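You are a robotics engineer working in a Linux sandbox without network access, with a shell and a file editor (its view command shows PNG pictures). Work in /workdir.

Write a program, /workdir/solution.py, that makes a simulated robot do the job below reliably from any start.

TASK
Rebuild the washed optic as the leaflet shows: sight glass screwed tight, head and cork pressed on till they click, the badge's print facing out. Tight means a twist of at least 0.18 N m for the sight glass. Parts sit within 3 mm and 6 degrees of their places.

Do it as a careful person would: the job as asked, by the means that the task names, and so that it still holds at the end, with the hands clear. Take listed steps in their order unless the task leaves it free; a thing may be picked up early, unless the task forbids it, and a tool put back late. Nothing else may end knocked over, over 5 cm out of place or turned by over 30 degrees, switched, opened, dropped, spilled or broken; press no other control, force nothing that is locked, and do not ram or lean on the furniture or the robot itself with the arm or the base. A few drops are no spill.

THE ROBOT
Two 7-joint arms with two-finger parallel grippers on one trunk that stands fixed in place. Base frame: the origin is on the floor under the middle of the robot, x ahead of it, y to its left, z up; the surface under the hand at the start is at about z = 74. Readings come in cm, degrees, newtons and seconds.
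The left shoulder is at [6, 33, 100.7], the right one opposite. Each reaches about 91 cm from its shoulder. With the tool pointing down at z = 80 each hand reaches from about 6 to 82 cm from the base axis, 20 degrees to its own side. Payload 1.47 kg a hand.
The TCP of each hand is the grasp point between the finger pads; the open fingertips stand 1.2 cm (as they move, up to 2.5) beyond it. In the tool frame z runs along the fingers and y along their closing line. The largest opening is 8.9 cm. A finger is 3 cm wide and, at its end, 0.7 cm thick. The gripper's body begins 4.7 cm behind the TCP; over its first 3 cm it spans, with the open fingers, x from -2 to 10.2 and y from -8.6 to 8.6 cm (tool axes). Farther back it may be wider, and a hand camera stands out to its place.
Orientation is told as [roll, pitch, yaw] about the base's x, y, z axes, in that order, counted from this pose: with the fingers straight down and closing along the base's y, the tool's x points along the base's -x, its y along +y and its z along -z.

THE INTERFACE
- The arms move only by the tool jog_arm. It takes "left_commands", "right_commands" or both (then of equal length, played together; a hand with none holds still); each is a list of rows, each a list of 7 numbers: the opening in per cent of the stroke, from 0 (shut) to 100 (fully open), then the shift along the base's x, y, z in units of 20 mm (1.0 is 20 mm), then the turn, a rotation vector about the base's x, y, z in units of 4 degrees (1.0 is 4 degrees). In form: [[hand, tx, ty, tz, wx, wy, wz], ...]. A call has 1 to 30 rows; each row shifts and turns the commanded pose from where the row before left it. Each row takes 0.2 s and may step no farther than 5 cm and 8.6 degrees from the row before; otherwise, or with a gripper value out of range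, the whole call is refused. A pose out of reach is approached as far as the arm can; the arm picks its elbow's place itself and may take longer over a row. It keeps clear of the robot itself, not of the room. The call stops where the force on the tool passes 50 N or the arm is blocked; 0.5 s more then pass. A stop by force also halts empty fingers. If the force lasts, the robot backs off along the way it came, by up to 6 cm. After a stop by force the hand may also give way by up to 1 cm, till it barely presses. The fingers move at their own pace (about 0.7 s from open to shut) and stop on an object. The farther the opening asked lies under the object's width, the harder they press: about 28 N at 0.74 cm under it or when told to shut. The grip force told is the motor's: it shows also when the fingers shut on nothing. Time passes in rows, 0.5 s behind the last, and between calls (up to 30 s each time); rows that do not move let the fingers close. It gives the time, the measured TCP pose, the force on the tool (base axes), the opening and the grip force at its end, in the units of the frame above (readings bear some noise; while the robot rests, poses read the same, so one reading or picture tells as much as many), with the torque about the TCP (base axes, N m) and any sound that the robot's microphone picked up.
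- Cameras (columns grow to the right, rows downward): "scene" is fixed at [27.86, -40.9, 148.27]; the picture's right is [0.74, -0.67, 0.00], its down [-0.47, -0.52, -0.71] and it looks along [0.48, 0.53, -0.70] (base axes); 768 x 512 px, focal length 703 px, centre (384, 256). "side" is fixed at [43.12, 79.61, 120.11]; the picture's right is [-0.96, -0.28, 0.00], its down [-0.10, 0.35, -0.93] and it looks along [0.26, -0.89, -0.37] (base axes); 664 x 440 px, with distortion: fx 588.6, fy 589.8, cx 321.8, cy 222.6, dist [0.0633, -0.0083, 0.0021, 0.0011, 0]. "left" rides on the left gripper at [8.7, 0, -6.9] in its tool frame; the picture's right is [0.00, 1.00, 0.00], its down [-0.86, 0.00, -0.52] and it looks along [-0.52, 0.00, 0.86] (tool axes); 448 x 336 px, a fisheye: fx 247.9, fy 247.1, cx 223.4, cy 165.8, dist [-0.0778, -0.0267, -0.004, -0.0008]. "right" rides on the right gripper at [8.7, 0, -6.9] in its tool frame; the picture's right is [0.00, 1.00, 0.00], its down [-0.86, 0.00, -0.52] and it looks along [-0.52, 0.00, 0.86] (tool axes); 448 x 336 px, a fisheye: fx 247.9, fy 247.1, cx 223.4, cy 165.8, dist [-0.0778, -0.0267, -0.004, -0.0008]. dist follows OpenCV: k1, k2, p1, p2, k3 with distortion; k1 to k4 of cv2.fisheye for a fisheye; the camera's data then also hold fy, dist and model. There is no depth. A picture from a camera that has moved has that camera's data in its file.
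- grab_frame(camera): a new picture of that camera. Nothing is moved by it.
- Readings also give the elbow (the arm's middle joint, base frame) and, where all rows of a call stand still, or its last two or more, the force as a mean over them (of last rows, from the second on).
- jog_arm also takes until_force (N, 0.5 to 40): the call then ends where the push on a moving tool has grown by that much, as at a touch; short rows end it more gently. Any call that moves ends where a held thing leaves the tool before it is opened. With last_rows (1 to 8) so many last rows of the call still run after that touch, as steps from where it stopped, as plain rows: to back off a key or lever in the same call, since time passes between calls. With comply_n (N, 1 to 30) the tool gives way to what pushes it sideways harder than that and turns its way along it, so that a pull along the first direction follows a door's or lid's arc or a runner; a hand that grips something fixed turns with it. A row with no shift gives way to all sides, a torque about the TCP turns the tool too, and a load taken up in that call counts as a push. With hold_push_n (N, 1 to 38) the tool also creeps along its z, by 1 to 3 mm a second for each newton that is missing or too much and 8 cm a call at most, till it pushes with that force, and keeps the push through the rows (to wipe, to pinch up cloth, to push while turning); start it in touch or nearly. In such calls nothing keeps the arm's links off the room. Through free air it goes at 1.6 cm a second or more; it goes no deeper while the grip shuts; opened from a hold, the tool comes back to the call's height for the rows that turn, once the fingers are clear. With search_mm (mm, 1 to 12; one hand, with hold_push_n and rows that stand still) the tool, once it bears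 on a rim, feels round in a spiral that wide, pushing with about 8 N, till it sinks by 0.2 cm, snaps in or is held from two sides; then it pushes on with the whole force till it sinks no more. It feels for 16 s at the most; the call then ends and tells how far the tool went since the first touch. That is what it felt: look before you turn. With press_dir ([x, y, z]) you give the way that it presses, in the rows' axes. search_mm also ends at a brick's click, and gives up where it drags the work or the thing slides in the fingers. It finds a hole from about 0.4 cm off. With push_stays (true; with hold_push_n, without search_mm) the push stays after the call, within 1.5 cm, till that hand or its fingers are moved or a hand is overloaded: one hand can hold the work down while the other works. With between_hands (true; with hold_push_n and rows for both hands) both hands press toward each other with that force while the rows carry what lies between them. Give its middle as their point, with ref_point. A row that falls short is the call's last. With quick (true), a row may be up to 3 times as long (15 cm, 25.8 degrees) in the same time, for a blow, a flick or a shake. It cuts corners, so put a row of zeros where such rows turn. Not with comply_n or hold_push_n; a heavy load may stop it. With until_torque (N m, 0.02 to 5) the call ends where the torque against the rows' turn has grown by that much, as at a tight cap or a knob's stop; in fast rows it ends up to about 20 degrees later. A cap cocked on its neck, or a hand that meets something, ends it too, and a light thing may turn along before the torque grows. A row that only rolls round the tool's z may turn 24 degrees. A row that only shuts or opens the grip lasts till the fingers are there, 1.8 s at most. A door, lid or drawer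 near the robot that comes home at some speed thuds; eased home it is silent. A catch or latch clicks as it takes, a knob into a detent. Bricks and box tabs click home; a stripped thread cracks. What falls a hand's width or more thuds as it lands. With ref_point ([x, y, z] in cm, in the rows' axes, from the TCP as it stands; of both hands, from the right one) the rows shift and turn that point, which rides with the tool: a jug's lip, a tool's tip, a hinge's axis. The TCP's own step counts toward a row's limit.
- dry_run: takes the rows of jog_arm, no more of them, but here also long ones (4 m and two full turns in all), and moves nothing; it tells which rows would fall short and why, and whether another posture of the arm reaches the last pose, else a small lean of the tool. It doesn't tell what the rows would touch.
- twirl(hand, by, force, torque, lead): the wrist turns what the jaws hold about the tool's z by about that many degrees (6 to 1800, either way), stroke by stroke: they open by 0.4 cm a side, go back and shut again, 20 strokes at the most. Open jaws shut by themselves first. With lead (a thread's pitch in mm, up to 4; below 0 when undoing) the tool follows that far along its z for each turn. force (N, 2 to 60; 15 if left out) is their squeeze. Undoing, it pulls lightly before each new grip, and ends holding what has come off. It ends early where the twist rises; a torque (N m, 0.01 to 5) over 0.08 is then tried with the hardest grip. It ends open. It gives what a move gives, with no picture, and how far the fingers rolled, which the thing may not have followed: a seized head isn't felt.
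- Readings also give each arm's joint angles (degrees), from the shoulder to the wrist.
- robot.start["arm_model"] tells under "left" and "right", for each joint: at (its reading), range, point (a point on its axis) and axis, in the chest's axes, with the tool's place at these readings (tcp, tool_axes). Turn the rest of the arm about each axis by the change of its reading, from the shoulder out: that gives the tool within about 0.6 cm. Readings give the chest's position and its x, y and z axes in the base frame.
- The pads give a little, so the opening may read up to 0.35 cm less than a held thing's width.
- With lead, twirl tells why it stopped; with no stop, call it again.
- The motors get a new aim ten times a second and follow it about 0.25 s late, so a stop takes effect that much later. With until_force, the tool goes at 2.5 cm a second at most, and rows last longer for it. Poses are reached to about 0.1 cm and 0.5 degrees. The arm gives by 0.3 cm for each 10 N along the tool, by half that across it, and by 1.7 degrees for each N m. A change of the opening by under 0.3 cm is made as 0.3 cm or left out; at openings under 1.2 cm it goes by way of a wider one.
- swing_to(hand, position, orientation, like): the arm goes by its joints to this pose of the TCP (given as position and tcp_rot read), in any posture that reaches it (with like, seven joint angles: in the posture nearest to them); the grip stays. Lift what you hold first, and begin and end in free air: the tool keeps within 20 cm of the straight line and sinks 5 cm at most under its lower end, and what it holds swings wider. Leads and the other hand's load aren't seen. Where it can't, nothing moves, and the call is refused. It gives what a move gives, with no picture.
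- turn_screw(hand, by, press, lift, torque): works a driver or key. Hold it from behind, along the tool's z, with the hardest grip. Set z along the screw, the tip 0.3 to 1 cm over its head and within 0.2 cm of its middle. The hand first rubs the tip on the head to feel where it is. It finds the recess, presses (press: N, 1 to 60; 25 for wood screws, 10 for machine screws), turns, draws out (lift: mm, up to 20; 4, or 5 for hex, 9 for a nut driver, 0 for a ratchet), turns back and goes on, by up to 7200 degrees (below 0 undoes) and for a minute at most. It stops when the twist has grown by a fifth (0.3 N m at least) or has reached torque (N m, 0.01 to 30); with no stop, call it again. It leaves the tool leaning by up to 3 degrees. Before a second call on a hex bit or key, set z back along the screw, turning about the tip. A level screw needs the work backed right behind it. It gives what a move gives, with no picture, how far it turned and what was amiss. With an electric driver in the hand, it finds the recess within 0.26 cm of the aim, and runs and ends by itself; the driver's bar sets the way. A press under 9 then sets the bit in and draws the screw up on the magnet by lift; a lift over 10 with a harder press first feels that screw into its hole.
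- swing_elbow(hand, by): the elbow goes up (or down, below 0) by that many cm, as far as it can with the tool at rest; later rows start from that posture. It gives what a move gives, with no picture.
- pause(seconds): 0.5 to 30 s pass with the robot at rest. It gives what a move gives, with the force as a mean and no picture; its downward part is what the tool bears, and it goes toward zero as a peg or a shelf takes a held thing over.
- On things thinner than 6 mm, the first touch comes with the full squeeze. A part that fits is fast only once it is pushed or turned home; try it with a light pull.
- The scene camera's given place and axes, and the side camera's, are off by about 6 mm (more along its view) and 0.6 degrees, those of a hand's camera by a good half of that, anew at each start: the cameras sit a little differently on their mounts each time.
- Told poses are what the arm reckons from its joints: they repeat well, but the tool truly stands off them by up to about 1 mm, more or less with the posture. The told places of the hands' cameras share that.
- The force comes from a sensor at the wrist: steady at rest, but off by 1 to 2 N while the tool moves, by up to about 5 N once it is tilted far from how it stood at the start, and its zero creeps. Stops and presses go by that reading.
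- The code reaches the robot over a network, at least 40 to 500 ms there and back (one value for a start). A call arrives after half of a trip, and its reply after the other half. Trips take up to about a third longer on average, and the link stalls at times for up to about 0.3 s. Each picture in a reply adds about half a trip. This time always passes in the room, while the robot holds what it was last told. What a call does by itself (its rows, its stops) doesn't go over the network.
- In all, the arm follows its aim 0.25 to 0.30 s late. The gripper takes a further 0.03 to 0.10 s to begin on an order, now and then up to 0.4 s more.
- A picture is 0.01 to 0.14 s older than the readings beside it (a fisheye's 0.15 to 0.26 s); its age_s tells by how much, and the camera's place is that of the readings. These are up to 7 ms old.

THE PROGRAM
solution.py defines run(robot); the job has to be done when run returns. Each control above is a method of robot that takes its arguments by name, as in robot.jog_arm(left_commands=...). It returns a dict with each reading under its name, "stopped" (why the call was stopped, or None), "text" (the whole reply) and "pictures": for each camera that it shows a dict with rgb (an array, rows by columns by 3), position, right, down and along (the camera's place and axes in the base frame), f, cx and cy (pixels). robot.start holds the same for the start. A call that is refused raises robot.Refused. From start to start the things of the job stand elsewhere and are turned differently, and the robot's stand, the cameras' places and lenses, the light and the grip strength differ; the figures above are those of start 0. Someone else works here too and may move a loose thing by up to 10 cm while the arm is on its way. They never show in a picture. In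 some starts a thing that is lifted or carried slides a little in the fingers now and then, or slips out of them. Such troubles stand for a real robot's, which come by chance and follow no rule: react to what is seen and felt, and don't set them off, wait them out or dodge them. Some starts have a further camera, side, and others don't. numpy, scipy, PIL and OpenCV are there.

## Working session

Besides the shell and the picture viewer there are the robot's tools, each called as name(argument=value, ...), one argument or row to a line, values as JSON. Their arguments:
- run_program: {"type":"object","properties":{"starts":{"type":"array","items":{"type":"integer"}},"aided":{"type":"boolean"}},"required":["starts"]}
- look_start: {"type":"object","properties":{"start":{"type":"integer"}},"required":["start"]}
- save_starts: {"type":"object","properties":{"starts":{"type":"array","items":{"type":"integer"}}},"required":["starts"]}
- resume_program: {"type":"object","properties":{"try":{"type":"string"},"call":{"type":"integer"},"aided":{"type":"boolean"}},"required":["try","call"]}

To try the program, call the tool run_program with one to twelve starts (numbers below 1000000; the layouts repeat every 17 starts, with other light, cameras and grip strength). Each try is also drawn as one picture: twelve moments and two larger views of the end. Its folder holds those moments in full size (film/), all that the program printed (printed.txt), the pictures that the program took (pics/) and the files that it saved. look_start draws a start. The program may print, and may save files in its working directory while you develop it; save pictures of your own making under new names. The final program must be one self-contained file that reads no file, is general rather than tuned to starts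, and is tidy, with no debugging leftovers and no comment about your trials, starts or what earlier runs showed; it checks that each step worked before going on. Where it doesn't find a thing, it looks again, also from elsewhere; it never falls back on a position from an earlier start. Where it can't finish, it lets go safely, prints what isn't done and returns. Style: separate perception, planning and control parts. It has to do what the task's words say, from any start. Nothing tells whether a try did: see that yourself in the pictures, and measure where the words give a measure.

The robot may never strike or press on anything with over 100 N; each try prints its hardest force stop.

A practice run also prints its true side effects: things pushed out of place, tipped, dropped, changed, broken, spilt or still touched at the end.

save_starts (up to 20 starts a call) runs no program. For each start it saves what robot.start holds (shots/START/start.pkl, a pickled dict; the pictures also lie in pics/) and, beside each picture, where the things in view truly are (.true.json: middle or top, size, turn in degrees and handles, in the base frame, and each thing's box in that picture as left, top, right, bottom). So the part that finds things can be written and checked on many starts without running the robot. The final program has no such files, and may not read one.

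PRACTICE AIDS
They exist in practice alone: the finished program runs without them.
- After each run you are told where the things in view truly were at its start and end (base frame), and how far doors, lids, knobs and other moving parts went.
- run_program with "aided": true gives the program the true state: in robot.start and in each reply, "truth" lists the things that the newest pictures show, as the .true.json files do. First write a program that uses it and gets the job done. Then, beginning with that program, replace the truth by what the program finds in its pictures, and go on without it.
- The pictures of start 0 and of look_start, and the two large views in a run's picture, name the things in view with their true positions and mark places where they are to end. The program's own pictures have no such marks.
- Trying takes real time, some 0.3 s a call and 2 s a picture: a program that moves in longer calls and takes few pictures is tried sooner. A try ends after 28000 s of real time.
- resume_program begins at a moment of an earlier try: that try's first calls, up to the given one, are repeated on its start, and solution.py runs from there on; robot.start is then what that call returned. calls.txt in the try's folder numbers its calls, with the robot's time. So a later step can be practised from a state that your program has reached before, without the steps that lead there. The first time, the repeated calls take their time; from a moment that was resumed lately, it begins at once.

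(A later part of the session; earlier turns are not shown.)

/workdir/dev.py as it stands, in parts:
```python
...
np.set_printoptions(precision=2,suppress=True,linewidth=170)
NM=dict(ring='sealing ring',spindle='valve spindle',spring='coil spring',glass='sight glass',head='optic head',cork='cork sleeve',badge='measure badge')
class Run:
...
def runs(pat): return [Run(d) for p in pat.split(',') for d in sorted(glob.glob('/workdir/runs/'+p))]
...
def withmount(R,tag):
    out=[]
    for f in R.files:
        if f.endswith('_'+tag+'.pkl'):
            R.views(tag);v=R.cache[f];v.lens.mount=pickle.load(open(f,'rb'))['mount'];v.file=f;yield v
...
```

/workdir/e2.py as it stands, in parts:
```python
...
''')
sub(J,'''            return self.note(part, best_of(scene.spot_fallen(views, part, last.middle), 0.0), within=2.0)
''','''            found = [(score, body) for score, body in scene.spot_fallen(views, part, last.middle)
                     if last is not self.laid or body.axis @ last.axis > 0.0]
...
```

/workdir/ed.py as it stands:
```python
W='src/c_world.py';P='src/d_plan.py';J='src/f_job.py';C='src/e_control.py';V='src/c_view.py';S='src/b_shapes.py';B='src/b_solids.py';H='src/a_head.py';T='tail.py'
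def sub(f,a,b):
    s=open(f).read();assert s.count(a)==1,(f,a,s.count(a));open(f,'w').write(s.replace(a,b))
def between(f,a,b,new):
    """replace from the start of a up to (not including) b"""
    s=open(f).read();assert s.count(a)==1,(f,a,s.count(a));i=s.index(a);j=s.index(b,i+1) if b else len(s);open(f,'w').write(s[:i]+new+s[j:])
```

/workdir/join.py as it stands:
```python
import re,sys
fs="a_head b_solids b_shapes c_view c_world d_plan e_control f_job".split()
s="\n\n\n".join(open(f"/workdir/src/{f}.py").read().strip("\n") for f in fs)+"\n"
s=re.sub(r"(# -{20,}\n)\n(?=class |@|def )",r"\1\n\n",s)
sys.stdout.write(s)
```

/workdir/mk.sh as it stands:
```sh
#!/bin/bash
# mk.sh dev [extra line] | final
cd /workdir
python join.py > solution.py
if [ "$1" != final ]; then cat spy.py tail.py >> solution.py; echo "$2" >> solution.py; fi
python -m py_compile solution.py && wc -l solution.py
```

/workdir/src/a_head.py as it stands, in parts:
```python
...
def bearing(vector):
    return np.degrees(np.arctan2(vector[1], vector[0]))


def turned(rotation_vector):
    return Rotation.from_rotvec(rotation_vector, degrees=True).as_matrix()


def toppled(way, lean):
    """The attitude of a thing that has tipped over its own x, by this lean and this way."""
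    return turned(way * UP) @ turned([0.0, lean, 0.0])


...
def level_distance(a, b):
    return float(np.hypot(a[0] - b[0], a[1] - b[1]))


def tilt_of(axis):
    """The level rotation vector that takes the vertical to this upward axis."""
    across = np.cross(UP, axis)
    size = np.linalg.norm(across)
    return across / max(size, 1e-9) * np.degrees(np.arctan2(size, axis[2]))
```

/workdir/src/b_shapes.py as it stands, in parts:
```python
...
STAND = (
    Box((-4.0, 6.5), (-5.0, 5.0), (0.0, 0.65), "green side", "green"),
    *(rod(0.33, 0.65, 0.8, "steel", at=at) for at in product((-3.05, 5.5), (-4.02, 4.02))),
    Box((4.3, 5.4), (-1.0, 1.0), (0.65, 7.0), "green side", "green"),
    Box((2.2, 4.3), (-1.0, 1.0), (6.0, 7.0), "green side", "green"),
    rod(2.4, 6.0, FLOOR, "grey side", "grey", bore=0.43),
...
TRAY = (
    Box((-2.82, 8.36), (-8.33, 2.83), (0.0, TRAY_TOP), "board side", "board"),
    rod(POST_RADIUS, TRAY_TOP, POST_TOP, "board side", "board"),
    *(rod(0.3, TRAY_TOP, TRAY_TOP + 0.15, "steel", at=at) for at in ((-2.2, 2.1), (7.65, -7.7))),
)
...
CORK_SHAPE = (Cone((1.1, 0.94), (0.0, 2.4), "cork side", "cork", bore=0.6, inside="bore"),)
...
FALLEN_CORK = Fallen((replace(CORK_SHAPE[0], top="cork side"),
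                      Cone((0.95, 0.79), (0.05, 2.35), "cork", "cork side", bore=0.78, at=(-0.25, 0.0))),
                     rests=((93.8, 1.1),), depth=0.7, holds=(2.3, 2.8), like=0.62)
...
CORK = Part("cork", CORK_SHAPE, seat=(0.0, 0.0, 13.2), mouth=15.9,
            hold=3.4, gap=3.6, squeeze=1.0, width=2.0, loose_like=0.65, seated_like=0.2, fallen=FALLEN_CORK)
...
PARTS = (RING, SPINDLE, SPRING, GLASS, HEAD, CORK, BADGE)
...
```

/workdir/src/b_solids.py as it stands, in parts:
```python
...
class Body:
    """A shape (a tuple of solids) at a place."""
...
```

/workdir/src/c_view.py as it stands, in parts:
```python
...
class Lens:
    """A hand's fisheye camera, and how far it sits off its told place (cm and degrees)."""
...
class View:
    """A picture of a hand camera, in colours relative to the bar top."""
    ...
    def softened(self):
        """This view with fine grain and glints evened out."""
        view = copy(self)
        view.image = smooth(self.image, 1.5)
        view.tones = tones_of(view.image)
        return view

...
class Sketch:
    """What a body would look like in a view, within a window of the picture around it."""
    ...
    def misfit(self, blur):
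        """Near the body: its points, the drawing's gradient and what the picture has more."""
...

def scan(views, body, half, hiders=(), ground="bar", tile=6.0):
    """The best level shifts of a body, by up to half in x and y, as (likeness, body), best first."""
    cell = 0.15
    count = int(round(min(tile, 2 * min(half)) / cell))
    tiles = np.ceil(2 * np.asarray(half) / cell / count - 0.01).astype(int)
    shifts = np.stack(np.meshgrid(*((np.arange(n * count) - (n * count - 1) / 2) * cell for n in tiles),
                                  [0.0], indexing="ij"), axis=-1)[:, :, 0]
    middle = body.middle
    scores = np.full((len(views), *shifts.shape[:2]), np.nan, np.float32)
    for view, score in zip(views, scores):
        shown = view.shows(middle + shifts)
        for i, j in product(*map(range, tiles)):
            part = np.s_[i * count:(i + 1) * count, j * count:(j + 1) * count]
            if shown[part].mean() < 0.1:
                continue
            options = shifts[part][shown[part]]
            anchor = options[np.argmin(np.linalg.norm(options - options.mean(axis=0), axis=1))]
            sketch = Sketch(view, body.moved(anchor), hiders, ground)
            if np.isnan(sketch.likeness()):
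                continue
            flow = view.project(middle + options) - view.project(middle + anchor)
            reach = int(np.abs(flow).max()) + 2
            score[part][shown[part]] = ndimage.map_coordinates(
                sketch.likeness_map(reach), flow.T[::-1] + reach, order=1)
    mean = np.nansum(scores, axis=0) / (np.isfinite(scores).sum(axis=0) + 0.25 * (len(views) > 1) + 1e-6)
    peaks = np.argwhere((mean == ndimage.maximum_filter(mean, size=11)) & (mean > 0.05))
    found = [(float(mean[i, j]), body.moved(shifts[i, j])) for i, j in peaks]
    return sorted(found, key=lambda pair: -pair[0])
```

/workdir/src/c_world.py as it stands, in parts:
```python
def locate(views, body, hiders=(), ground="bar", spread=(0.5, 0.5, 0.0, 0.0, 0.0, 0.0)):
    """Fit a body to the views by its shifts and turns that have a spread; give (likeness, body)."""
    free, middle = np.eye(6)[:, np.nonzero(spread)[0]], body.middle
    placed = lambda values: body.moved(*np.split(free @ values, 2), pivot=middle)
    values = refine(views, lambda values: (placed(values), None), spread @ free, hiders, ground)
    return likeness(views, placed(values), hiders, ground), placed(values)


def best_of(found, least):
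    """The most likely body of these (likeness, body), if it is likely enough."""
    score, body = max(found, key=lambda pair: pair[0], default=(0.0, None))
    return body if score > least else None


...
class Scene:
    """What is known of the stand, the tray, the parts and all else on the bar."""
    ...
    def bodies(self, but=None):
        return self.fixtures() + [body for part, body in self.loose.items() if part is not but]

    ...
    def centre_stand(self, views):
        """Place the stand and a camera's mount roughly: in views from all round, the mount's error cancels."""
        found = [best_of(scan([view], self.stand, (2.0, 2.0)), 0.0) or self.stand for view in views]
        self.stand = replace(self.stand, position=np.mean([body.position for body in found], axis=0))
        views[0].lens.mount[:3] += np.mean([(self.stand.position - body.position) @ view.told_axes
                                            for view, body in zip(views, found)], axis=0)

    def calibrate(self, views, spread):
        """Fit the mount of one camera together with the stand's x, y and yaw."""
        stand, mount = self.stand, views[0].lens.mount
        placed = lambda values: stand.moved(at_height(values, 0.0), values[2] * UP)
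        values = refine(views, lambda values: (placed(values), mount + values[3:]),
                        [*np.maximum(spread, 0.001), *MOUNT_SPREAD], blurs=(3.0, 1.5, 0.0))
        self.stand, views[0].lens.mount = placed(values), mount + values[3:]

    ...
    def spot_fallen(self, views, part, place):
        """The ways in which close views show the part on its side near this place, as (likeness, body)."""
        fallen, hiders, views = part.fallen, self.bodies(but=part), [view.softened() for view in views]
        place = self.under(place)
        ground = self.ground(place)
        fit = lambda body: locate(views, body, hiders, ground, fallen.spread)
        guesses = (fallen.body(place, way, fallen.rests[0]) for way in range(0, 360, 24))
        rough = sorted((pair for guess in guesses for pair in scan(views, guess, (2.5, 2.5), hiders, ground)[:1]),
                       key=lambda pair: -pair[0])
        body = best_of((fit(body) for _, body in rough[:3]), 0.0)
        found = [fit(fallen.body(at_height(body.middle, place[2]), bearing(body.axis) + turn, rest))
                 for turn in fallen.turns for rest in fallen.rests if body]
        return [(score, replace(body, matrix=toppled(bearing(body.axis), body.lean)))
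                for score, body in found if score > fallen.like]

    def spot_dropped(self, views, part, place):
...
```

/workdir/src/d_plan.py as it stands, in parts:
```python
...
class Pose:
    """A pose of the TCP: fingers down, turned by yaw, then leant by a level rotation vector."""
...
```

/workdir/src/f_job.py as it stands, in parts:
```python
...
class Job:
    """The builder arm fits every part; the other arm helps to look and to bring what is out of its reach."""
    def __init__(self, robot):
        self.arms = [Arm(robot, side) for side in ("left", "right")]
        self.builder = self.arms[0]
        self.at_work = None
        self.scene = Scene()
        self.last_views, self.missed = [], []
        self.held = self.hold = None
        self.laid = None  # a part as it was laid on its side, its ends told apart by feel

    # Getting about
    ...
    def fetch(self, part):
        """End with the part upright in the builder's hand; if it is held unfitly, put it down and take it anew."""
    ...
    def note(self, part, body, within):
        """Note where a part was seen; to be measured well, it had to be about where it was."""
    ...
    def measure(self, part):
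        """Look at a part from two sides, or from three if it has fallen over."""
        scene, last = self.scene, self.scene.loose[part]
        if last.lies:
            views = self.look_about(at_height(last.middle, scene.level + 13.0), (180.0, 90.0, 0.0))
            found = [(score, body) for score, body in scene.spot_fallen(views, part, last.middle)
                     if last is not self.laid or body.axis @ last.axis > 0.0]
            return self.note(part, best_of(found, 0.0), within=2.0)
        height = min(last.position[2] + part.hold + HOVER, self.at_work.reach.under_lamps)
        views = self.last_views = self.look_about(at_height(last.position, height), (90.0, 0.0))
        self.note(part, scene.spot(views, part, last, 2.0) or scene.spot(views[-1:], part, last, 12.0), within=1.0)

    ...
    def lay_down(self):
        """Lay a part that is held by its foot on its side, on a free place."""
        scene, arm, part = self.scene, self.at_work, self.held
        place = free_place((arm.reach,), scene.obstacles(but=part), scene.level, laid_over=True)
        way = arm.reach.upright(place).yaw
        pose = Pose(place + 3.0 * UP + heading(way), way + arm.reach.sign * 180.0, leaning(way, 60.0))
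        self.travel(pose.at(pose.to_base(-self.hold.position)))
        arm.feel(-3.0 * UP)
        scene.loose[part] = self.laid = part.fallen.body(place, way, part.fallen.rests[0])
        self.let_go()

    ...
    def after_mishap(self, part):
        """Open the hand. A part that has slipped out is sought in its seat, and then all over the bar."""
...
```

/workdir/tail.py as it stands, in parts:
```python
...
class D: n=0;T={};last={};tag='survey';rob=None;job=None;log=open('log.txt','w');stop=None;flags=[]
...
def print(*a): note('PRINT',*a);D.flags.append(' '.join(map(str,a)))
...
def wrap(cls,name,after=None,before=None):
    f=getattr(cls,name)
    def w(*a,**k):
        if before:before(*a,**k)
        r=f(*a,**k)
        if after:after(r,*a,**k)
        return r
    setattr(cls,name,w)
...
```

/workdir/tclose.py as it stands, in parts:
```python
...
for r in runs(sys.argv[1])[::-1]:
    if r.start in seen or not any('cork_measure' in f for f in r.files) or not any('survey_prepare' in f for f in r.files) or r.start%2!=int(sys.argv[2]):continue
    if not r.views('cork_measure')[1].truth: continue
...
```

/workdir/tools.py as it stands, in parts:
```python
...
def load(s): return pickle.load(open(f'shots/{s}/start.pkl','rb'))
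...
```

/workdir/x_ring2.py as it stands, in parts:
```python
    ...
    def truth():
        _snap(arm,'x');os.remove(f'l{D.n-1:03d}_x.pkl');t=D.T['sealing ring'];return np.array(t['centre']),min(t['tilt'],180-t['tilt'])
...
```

```bash
cd /workdir && cat > tends.py <<'EOF'
from dev import *
def cost(vs,b,hid):
    c=0;n=0
    for v in vs:
        r=Sketch(v,b,hid).misfit(0.8)[2]; c+=np.log1p((r**2).mean(1)/.12**2).sum(); n+=len(r)
    return c/n
for R in runs(sys.argv[1]):
    vs=[v for v in withmount(R,'cork_measure') if v.truth.get('cork sleeve',{}).get('tilt',0) in range(80,100)]
    # groups of three with the same truth
    groups=[]
    for v in vs:
        if groups and len(groups[-1])<3 and groups[-1][0].truth['cork sleeve']['centre']==v.truth['cork sleeve']['centre']: groups[-1].append(v)
        else: groups.append([v])
    sc=Scene();sc.stand=Body(STAND,R.C);sc.tray=Body(TRAY,R.post);sc.fitted=list(PARTS[:5])
    for g in groups:
        if len(g)<3: continue
        g[0].lens.mount=pickle.load(open(g[0].file,'rb'))['mount']
        c=np.array(g[0].truth['cork sleeve']['centre'])
        f=sc.spot_fallen(g,CORK,c)
        out=[]
        for s,b in f:
            sharp=locate(g,b,(), 'bar',FALLEN_CORK.spread)
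            plain=locate(g,replace(b,shape=CORK_SHAPE),(), 'bar',FALLEN_CORK.spread)
            out.append((round(bearing(b.axis)),round(s,2),round(sharp[0],2),round(cost(g,sharp[1],()),3),round(cost(g,plain[1],()),3)))
        print(R.start,os.path.basename(g[0].file)[:4],*out)
EOF
sed -i "s/withmount(R,'cork_measure')/[*withmount(R,'cork_measure'),*withmount(R,'inv_measure')]/" tends.py; time python tends.py '076_*'
```

```text
76 l043 (-179, 0.78, 0.77, np.float32(0.144), np.float32(0.157)) (2, 0.69, 0.67, np.float32(0.196), np.float32(0.212))
76 l059 (-149, 0.79, 0.77, np.float32(0.166), np.float32(0.155)) (32, 0.68, 0.63, np.float32(0.204), np.float32(0.202))
85 l052 (-179, 0.81, 0.79, np.float32(0.18), np.float32(0.176)) (3, 0.73, 0.7, np.float32(0.233), np.float32(0.234))
85 l066 (167, 0.8, 0.78, np.float32(0.154), np.float32(0.181)) (-11, 0.7, 0.65, np.float32(0.227), np.float32(0.25))
86 l050 (-179, 0.83, 0.82, np.float32(0.153), np.float32(0.161)) (2, 0.75, 0.73, np.float32(0.203), np.float32(0.214))
86 l058 (179, 0.83, 0.81, np.float32(0.183), np.float32(0.178)) (-2, 0.82, 0.81, np.float32(0.145), np.float32(0.154))
88 l053 (-178, 0.8, 0.8, np.float32(0.144), np.float32(0.132)) (3, 0.72, 0.71, np.float32(0.189), np.float32(0.199))
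88 l061 (-178, 0.81, 0.8, np.float32(0.163), np.float32(0.152)) (1, 0.8, 0.8, np.float32(0.113), np.float32(0.117))
88 l077 (173, 0.79, 0.77, np.float32(0.182), np.float32(0.182)) (-6, 0.72, 0.69, np.float32(0.207), np.float32(0.202))
real	0m25.739s
user	0m25.733s
sys	0m0.196s
```

```bash
cd /workdir && cat > e4.py <<'EOF'
from ed import *
sub(J,'''        self.laid = None  # a part as it was laid on its side, its ends told apart by feel
''','')
sub(J,'''            found = [(score, body) for score, body in scene.spot_fallen(views, part, last.middle)
                     if last is not self.laid or body.axis @ last.axis > 0.0]
            return self.note(part, best_of(found, 0.0), within=2.0)
''','''            return self.note(part, best_of(scene.spot_fallen(views, part, last.middle), 0.0), within=2.0)
''')
sub(J,'scene.loose[part] = self.laid = part','scene.loose[part] = part')
sub(V,'''def scan(views''','''def outline_error(views, body, hiders=(), ground="bar"):
    """How much the views differ from the body's outlines, whatever its colours."""
    sketches = (Sketch(view, body, hiders, ground) for view in views)
    rest = np.vstack([sketch.misfit(0.8)[2] for sketch in sketches if np.any(sketch.near & sketch.valid)])
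    return np.mean(np.log1p(np.mean(rest ** 2, axis=1) / 0.12 ** 2))


def scan(views''')
sub(W,'''        fallen, hiders, views = part.fallen, self.bodies(but=part), [view.softened() for view in views]
''','''        fallen, hiders, soft = part.fallen, self.bodies(but=part), [view.softened() for view in views]
''')
sub(W,'''        fit = lambda body: locate(views, body, hiders, ground, fallen.spread)''','''        fit = lambda body: locate(soft, body, hiders, ground, fallen.spread)''')
sub(W,'''for pair in scan(views, guess, (2.5, 2.5), hiders, ground)[:1]),''','''for pair in scan(soft, guess, (2.5, 2.5), hiders, ground)[:1]),''')
sub(W,'''        return [(score, replace(body, matrix=toppled(bearing(body.axis), body.lean)))
                for score, body in found if score > fallen.like]
''','''        if part is CORK and best_of(found, fallen.like):  # only its slight taper tells its ends apart
            body = min((body for _, body in found), key=lambda body: outline_error(views, body, hiders, ground))
            found = [(max(score for score, _ in found), body)]
        return [(score, replace(body, matrix=toppled(bearing(body.axis), body.lean)))
                for score, body in found if score > fallen.like]
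''')
sub(V,'''    rest = np.vstack([sketch.misfit(0.8)[2] for sketch in sketches if np.any(sketch.near & sketch.valid)])
    return np.mean(np.log1p(np.mean(rest ** 2, axis=1) / 0.12 ** 2))
''','''    rests = [sketch.misfit(0.8)[2] for sketch in sketches if np.any(sketch.near & sketch.valid)]
    return np.mean(np.log1p(np.mean(np.vstack(rests) ** 2, axis=1) / 0.12 ** 2)) if rests else np.inf
''')
EOF
python e4.py; cat > tends2.py <<'EOF'
from dev import *
import dev, json
from PIL import Image
oe=dev.outline_error;L=[]
def spy(v,b,*a):
    r=oe(v,b,*a);L.append((round(bearing(b.axis)),round(float(r),3)));return r
dev.outline_error=spy
for R in runs(sys.argv[1]):
  sc=Scene();sc.stand=Body(STAND,R.C);sc.tray=Body(TRAY,R.post);sc.fitted=list(PARTS[:5])
  for tags,n in ((('cork_measure','inv_measure'),3),(('cork_trace',),2)):
    vs=[v for t in tags for v in withmount(R,t) if v.truth.get('cork sleeve',{}).get('tilt',0) in range(80,100) and level_distance(v.pose.position,v.truth['cork sleeve']['centre'])<3]
    groups=[]
    for v in vs:
        if groups and len(groups[-1])<n and groups[-1][0].truth['cork sleeve']['centre']==v.truth['cork sleeve']['centre']: groups[-1].append(v)
        else: groups.append([v])
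    for g in groups:
        if len(g)<n: continue
        g[0].lens.mount=pickle.load(open(g[0].file,'rb'))['mount'];L.clear()
        f=sc.spot_fallen(g,CORK,np.array(g[0].truth['cork sleeve']['centre']))
        print(R.start,n,os.path.basename(g[0].file)[:4],L)
# the failed try
lens=None
def view(n,w):
    global lens
    f=f'runs/072_start85/pics/{n:03d}_left';p=json.load(open(f+'.json'));p['rgb']=np.array(Image.open(f+'.png').convert('RGB'))
    lens=lens or Lens(p)
    A=np.array([p['right'],p['down'],p['along']]).T;M=A@np.array([[0,1,0],[-.8555,0,-.5177],[-.5177,0,.8555]])
    pos=np.array(p['position'])-M@[8.7,0,-6.9];M=M@np.diag([-1.,1,-1]);t=tilt_of(M[:,2])
    return View(p,lens,Pose(pos,bearing((turned(-t)@M)[:,0]),t),w)
sc=Scene();sc.stand=Body(STAND,np.array([61.5,8,74.]));sc.tray=Body(TRAY,np.array([63.7,25.8,74.]))
vs=[view(n,8.9) for n in (29,34,39,44)];sc.centre_stand(vs);sc.calibrate(vs,(2.,2.,5.))
for ns,w in (((457,462,466),3.6),((426,430,434),3.6),((405,409,414),3.6)):
    g=[view(n,w) for n in ns];L.clear();f=sc.spot_fallen(g,CORK,g[0].pose.position);print('072',g[0].pose.position,L,[round(s,2) for s,_ in f])
EOF
python tends2.py '076_*'
```

```text
76 3 l043 [(-179, 0.145), (2, 0.198)]
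76 3 l059 [(-149, 0.167), (32, 0.203)]
76 2 l055 [(-146, 0.121), (34, 0.142)]
85 3 l052 [(-179, 0.177), (3, 0.235)]
85 3 l066 [(167, 0.161), (-11, 0.235)]
85 2 l062 [(167, 0.137), (-13, 0.178)]
86 3 l050 [(-179, 0.157), (2, 0.205)]
86 3 l058 [(179, 0.184), (-2, 0.148)]
88 3 l053 [(-178, 0.148), (3, 0.191)]
88 3 l061 [(-178, 0.164), (1, 0.114)]
88 3 l077 [(173, 0.182), (-6, 0.21)]
88 2 l073 [(169, 0.134), (-12, 0.133)]
072 [47.77 -9.46 86.96] [(-91, 0.173), (90, 0.15)] [0.71]
072 [82.67  3.73 97.94] [(176, 0.17), (-5, 0.136)] [0.8]
072 [82.8   3.85 97.88] [(172, 0.161), (-9, 0.13)] [0.78]
```

```bash
cd /workdir && cat > x_inv.py <<'EOF'
# experiment: mistake the ends of the cork until the job finds out
_fitj=Job.fit;_oe=outline_error;D.wrong=True
def outline_error(*a): return -_oe(*a) if D.wrong else _oe(*a)
def fit(self,part,step):
    if part is CORK:
        D.tag='inv'
        try:
            self.fetch(CORK);self.lay_down()
        except Mishap as m: self.after_mishap(CORK)
    _fitj(self,part,step)
Job.fit=fit
def _inv(r,j):
    note('  inverted',r,j.builder.width);D.flags.append(f'inv {r} {j.builder.width}');D.wrong=False
wrap(Job,'take_inverted_cork',_inv)
EOF
./mk.sh dev "$(cat x_inv.py)"
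```

```text
2000 solution.py
```

run_program(
  starts=[85,88,93,91,96],
  aided=true,
)

```text
start 85: the program ran to its end; ended at 1386 s after 779 calls; force stops 0; side effects: none; picture: runs/079_start85/film.png
truly, at the start (base frame, cm): sealing ring middle [63.5, 26.2, 77.2], turned 91.0 degrees; valve spindle middle [69.5, 20.0, 78.3], turned 90.0 degrees; coil spring middle [63.7, 20.0, 77.7], turned 90.0 degrees; measure badge middle [69.5, 25.6, 76.2], turned -90.0 degrees; sight glass middle [65.2, -12.3, 76.1], turned -94.0 degrees; optic head middle [73.6, 8.0, 76.2], turned -17.0 degrees; cork sleeve middle [80.1, 3.7, 75.2], turned 122.0 degrees; tasting glass middle [58.0, -20.5, 77.5], turned 90.0 degrees
truly, at the end (base frame, cm): sealing ring middle [61.4, 7.9, 81.8], turned -45.0 degrees; valve spindle middle [61.5, 8.0, 82.1], turned 86.0 degrees; coil spring middle [61.5, 8.0, 83.5], turned 87.0 degrees; measure badge middle [56.9, 7.9, 81.7], turned -90.0 degrees; sight glass middle [61.5, 8.0, 84.1], turned -16.0 degrees; optic head middle [61.5, 8.0, 87.7], turned -56.0 degrees; cork sleeve middle [61.5, 8.0, 88.4], turned -106.0 degrees; thumb nut middle [62.0, 55.0, 91.2], turned -90.0 degrees; top cover middle [62.0, 60.0, 90.5], turned -90.0 degrees; thumb nut middle [62.0, 65.0, 91.2], turned -90.0 degrees; steel barrel middle [62.0, 60.0, 83.7], turned -90.0 degrees; piston middle [62.0, 60.0, 87.6], turned -90.0 degrees
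1386s taps {'cork': 2} ['head True 90.08', 'SLID cork [ 0.34  0.   -0.02]', 'cork False 90.15', 'cork False 92.13', 'cork False 92.12', 'cork False 92.12', 'cork False 92.12', 'inv True 2.12', 'Once more: a part has left the fingers.', 'Once more: a part has left the fingers.', 'cork True 90.65', 'The optic is rebuilt.']

start 88: the program ran to its end; ended at 1196 s after 648 calls; force stops 0; side effects: none; picture: runs/079_start88/film.png
truly, at the start (base frame, cm): sealing ring middle [68.7, 20.8, 77.2], turned 90.0 degrees; valve spindle middle [74.5, 15.0, 78.3], turned 90.0 degrees; coil spring middle [68.7, 15.0, 77.7], turned 90.0 degrees; measure badge middle [74.5, 20.6, 76.2], turned -90.0 degrees; sight glass middle [60.4, -4.8, 76.1], turned 44.0 degrees; optic head middle [78.2, -1.0, 76.2], turned -165.0 degrees; cork sleeve middle [66.5, -13.8, 75.2], turned -28.0 degrees; thumb nut middle [67.0, 60.0, 91.2], turned -90.0 degrees; top cover middle [67.0, 55.0, 90.5], turned -90.0 degrees; thumb nut middle [67.0, 50.0, 91.2], turned -90.0 degrees; tasting glass middle [63.0, -25.5, 77.5], turned 90.0 degrees; steel barrel middle [67.0, 55.0, 83.7], turned -90.0 degrees; piston middle [67.0, 55.0, 87.6], turned -90.0 degrees
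truly, at the end (base frame, cm): sealing ring middle [66.5, 3.0, 81.8], turned 81.0 degrees; valve spindle middle [66.5, 3.0, 82.1], turned 90.0 degrees; coil spring middle [66.5, 3.0, 83.5], turned 90.0 degrees; measure badge middle [74.5, 20.6, 76.2], turned -90.0 degrees; sight glass middle [66.5, 3.0, 84.1], turned -16.0 degrees; optic head middle [66.5, 3.0, 87.7], turned 20.0 degrees; cork sleeve middle [33.4, -20.4, 75.0], turned 133.0 degrees; thumb nut middle [67.0, 50.0, 91.2], turned -90.0 degrees; thumb nut middle [67.0, 60.0, 91.2], turned -90.0 degrees; top cover middle [67.0, 55.0, 90.5], turned -90.0 degrees
1196s taps {'cork': 3} ['head True 90.27', 'Once more: the cork is not in the fingers.', 'cork False 90.45', 'cork False 92.17', 'cork False 92.17', 'cork False 92.18', 'cork False 92.18', 'inv True 2.2', 'Once more: a part has left the fingers.', 'Stopped: the hand cannot get at the cork. Not fitted: cork, badge.']

start 93: the program ran to its end; ended at 658 s after 340 calls; force stops 0; side effects: none; picture: runs/079_start93/film.png
truly, at the start (base frame, cm): sealing ring middle [58.7, 6.8, 77.1], turned 79.0 degrees; valve spindle middle [64.5, 0.0, 78.3], turned 90.0 degrees; coil spring middle [58.7, 0.0, 77.7], turned 90.0 degrees; measure badge middle [64.5, 5.6, 76.2], turned -90.0 degrees; sight glass middle [67.8, -5.4, 76.1], turned 64.0 degrees; optic head middle [68.1, -15.6, 76.2], turned 18.0 degrees; cork sleeve middle [51.0, -3.4, 75.2], turned 94.0 degrees; thumb nut middle [57.0, 35.0, 91.2], turned -90.0 degrees; tasting glass middle [53.0, -40.5, 77.5], turned 90.0 degrees; tasting glass middle [61.8, -40.5, 77.5], turned 90.0 degrees; top cover middle [57.0, 40.0, 90.5], turned -90.0 degrees; tasting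 glass middle [70.6, -40.5, 77.5], turned 90.0 degrees; thumb nut middle [57.0, 45.0, 91.2], turned -90.0 degrees; steel barrel middle [57.0, 40.0, 83.7], turned -90.0 degrees; piston middle [57.0, 40.0, 87.6], turned -90.0 degrees; red miniature middle [70.5, -49.0, 79.3], turned -90.0 degrees
truly, at the end (base frame, cm): sealing ring middle [56.4, -12.0, 81.8], turned 167.0 degrees; valve spindle middle [56.5, -12.0, 82.1], turned 90.0 degrees; coil spring middle [56.5, -12.1, 83.5], turned 90.0 degrees; measure badge middle [51.9, -12.0, 81.7], turned -90.0 degrees; sight glass middle [56.5, -12.0, 84.1], turned 94.0 degrees; optic head middle [56.5, -12.0, 87.7], turned 107.0 degrees; cork sleeve middle [56.5, -12.0, 88.4], turned 91.0 degrees; thumb nut middle [57.0, 45.0, 91.2], turned -90.0 degrees; top cover middle [57.0, 40.0, 90.5], turned -90.0 degrees; thumb nut middle [57.0, 35.0, 91.2], turned -90.0 degrees; steel barrel middle [57.0, 40.0, 83.7], turned -90.0 degrees; piston middle [57.0, 40.0, 87.6], turned -90.0 degrees; tasting glass middle [53.0, -40.5, 77.5], turned 90.0 degrees; valve cage middle [57.0, 40.0, 78.7], turned -90.0 degrees
658s taps {'spindle': 1, 'cork': 2} ['SLID sight glass [-0.06 -0.01  0.33]', 'head True 90.20', 'Once more: the cork has been moved.', 'cork True 90.59', 'The optic is rebuilt.']

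start 91: the program ran to its end; ended at 1664 s after 690 calls; force stops 0; side effects: none; picture: runs/079_start91/film.png
truly, at the start (base frame, cm): sealing ring middle [62.9, 25.4, 77.1], turned 97.0 degrees; valve spindle middle [69.5, 20.0, 78.3], turned 90.0 degrees; coil spring middle [63.7, 20.0, 77.7], turned 90.0 degrees; measure badge middle [69.5, 25.6, 76.2], turned -90.0 degrees; sight glass middle [50.4, 11.3, 76.1], turned -24.0 degrees; optic head middle [76.8, 28.2, 76.2], turned 33.0 degrees; cork sleeve middle [75.5, -0.5, 75.2], turned 165.0 degrees; thumb nut middle [62.0, 55.0, 91.2], turned -90.0 degrees; top cover middle [62.0, 60.0, 90.5], turned -90.0 degrees; thumb nut middle [62.0, 65.0, 91.2], turned -90.0 degrees; steel barrel middle [62.0, 60.0, 83.7], turned -90.0 degrees; piston middle [62.0, 60.0, 87.6], turned -90.0 degrees; tasting glass middle [58.0, -20.5, 77.5], turned 90.0 degrees; valve cage middle [62.0, 60.0, 78.7], turned -90.0 degrees; tasting glass middle [66.8, -20.5, 77.5], turned 90.0 degrees
truly, at the end (base frame, cm): sealing ring middle [61.5, 8.1, 81.8], turned 50.0 degrees; valve spindle middle [61.5, 8.0, 82.1], turned 86.0 degrees; coil spring middle [61.5, 8.0, 83.5], turned 88.0 degrees; measure badge middle [69.5, 25.6, 76.2], turned -90.0 degrees; sight glass middle [61.5, 8.0, 84.1], turned -22.0 degrees; optic head middle [61.5, 8.0, 87.7], turned -39.0 degrees; cork sleeve middle [47.8, -16.3, 75.2], turned 161.0 degrees; thumb nut middle [62.0, 55.0, 91.2], turned -90.0 degrees; top cover middle [62.0, 60.0, 90.5], turned -90.0 degrees; thumb nut middle [62.0, 65.0, 91.2], turned -90.0 degrees; steel barrel middle [62.0, 60.0, 83.7], turned -90.0 degrees; piston middle [62.0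, 60.0, 87.6], turned -90.0 degrees
1664s taps {} ['head True 90.15', 'Once more: the cork has been moved.', 'Once more: the cork is not where it was.', 'Once more: the cork is not where it was.', 'Once more: the cork is not where it was.', 'Once more: the cork is not where it was.', 'Once more: the cork is not where it was.', 'Once more: the cork has been moved.', 'Once more: the cork is not where it was.', 'Once more: the cork is not where it was.', 'Once more: the cork has been moved.', 'Stopped: the cork could not be fitted. Not fitted: cork, badge.']

start 96: the program ran to its end; ended at 1149 s after 541 calls; force stops 1, the hardest at 50 N; side effects: none; picture: runs/079_start96/film.png
truly, at the start (base frame, cm): sealing ring middle [58.7, 20.8, 77.2], turned 90.0 degrees; valve spindle middle [64.5, 15.0, 78.3], turned 90.0 degrees; coil spring middle [58.7, 15.0, 77.7], turned 90.0 degrees; measure badge middle [64.5, 20.6, 76.2], turned -90.0 degrees; sight glass middle [73.6, 0.9, 76.1], turned -109.0 degrees; optic head middle [74.3, 19.9, 76.2], turned -13.0 degrees; cork sleeve middle [53.2, -10.8, 75.2], turned -93.0 degrees; tasting glass middle [53.0, -25.5, 77.5], turned 90.0 degrees; thumb nut middle [57.0, 50.0, 91.2], turned -90.0 degrees; tasting glass middle [61.8, -25.5, 77.5], turned 90.0 degrees; top cover middle [57.0, 55.0, 90.5], turned -90.0 degrees; thumb nut middle [57.0, 60.0, 91.2], turned -90.0 degrees; steel barrel middle [57.0, 55.0, 83.7], turned -90.0 degrees
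truly, at the end (base frame, cm): sealing ring middle [56.5, 3.0, 81.8], turned 90.0 degrees; valve spindle middle [56.5, 3.0, 82.1], turned 90.0 degrees; coil spring middle [56.4, 3.0, 83.5], turned 90.0 degrees; measure badge middle [51.9, 3.0, 81.7], turned -90.0 degrees; sight glass middle [56.5, 3.0, 84.1], turned -126.0 degrees; optic head middle [56.5, 3.0, 87.7], turned -15.0 degrees; cork sleeve middle [56.5, 3.0, 88.4], turned -91.0 degrees; thumb nut middle [57.0, 50.0, 91.2], turned -90.0 degrees; thumb nut middle [57.0, 60.0, 91.2], turned -90.0 degrees; top cover middle [57.0, 55.0, 90.5], turned -90.0 degrees; steel barrel middle [57.0, 55.0, 83.7], turned -90.0 degrees; piston middle [57.0, 55.0, 87.6], turned -90.0 degrees; valve cage middle [57.0, 55.0, 78.7], turned -90.0 degrees; flight board middle [56.0, -50.0, 75.1], turned -90.0 degrees
1149s taps {'cork': 1} ['head True 90.12', 'cork False 90.23', 'cork False 92.13', 'cork False 92.11', 'cork False 92.12', 'cork False 92.13', 'inv True 2.21', 'Once more: the cork was upside down.', 'cork True 90.54', 'The optic is rebuilt.']
```

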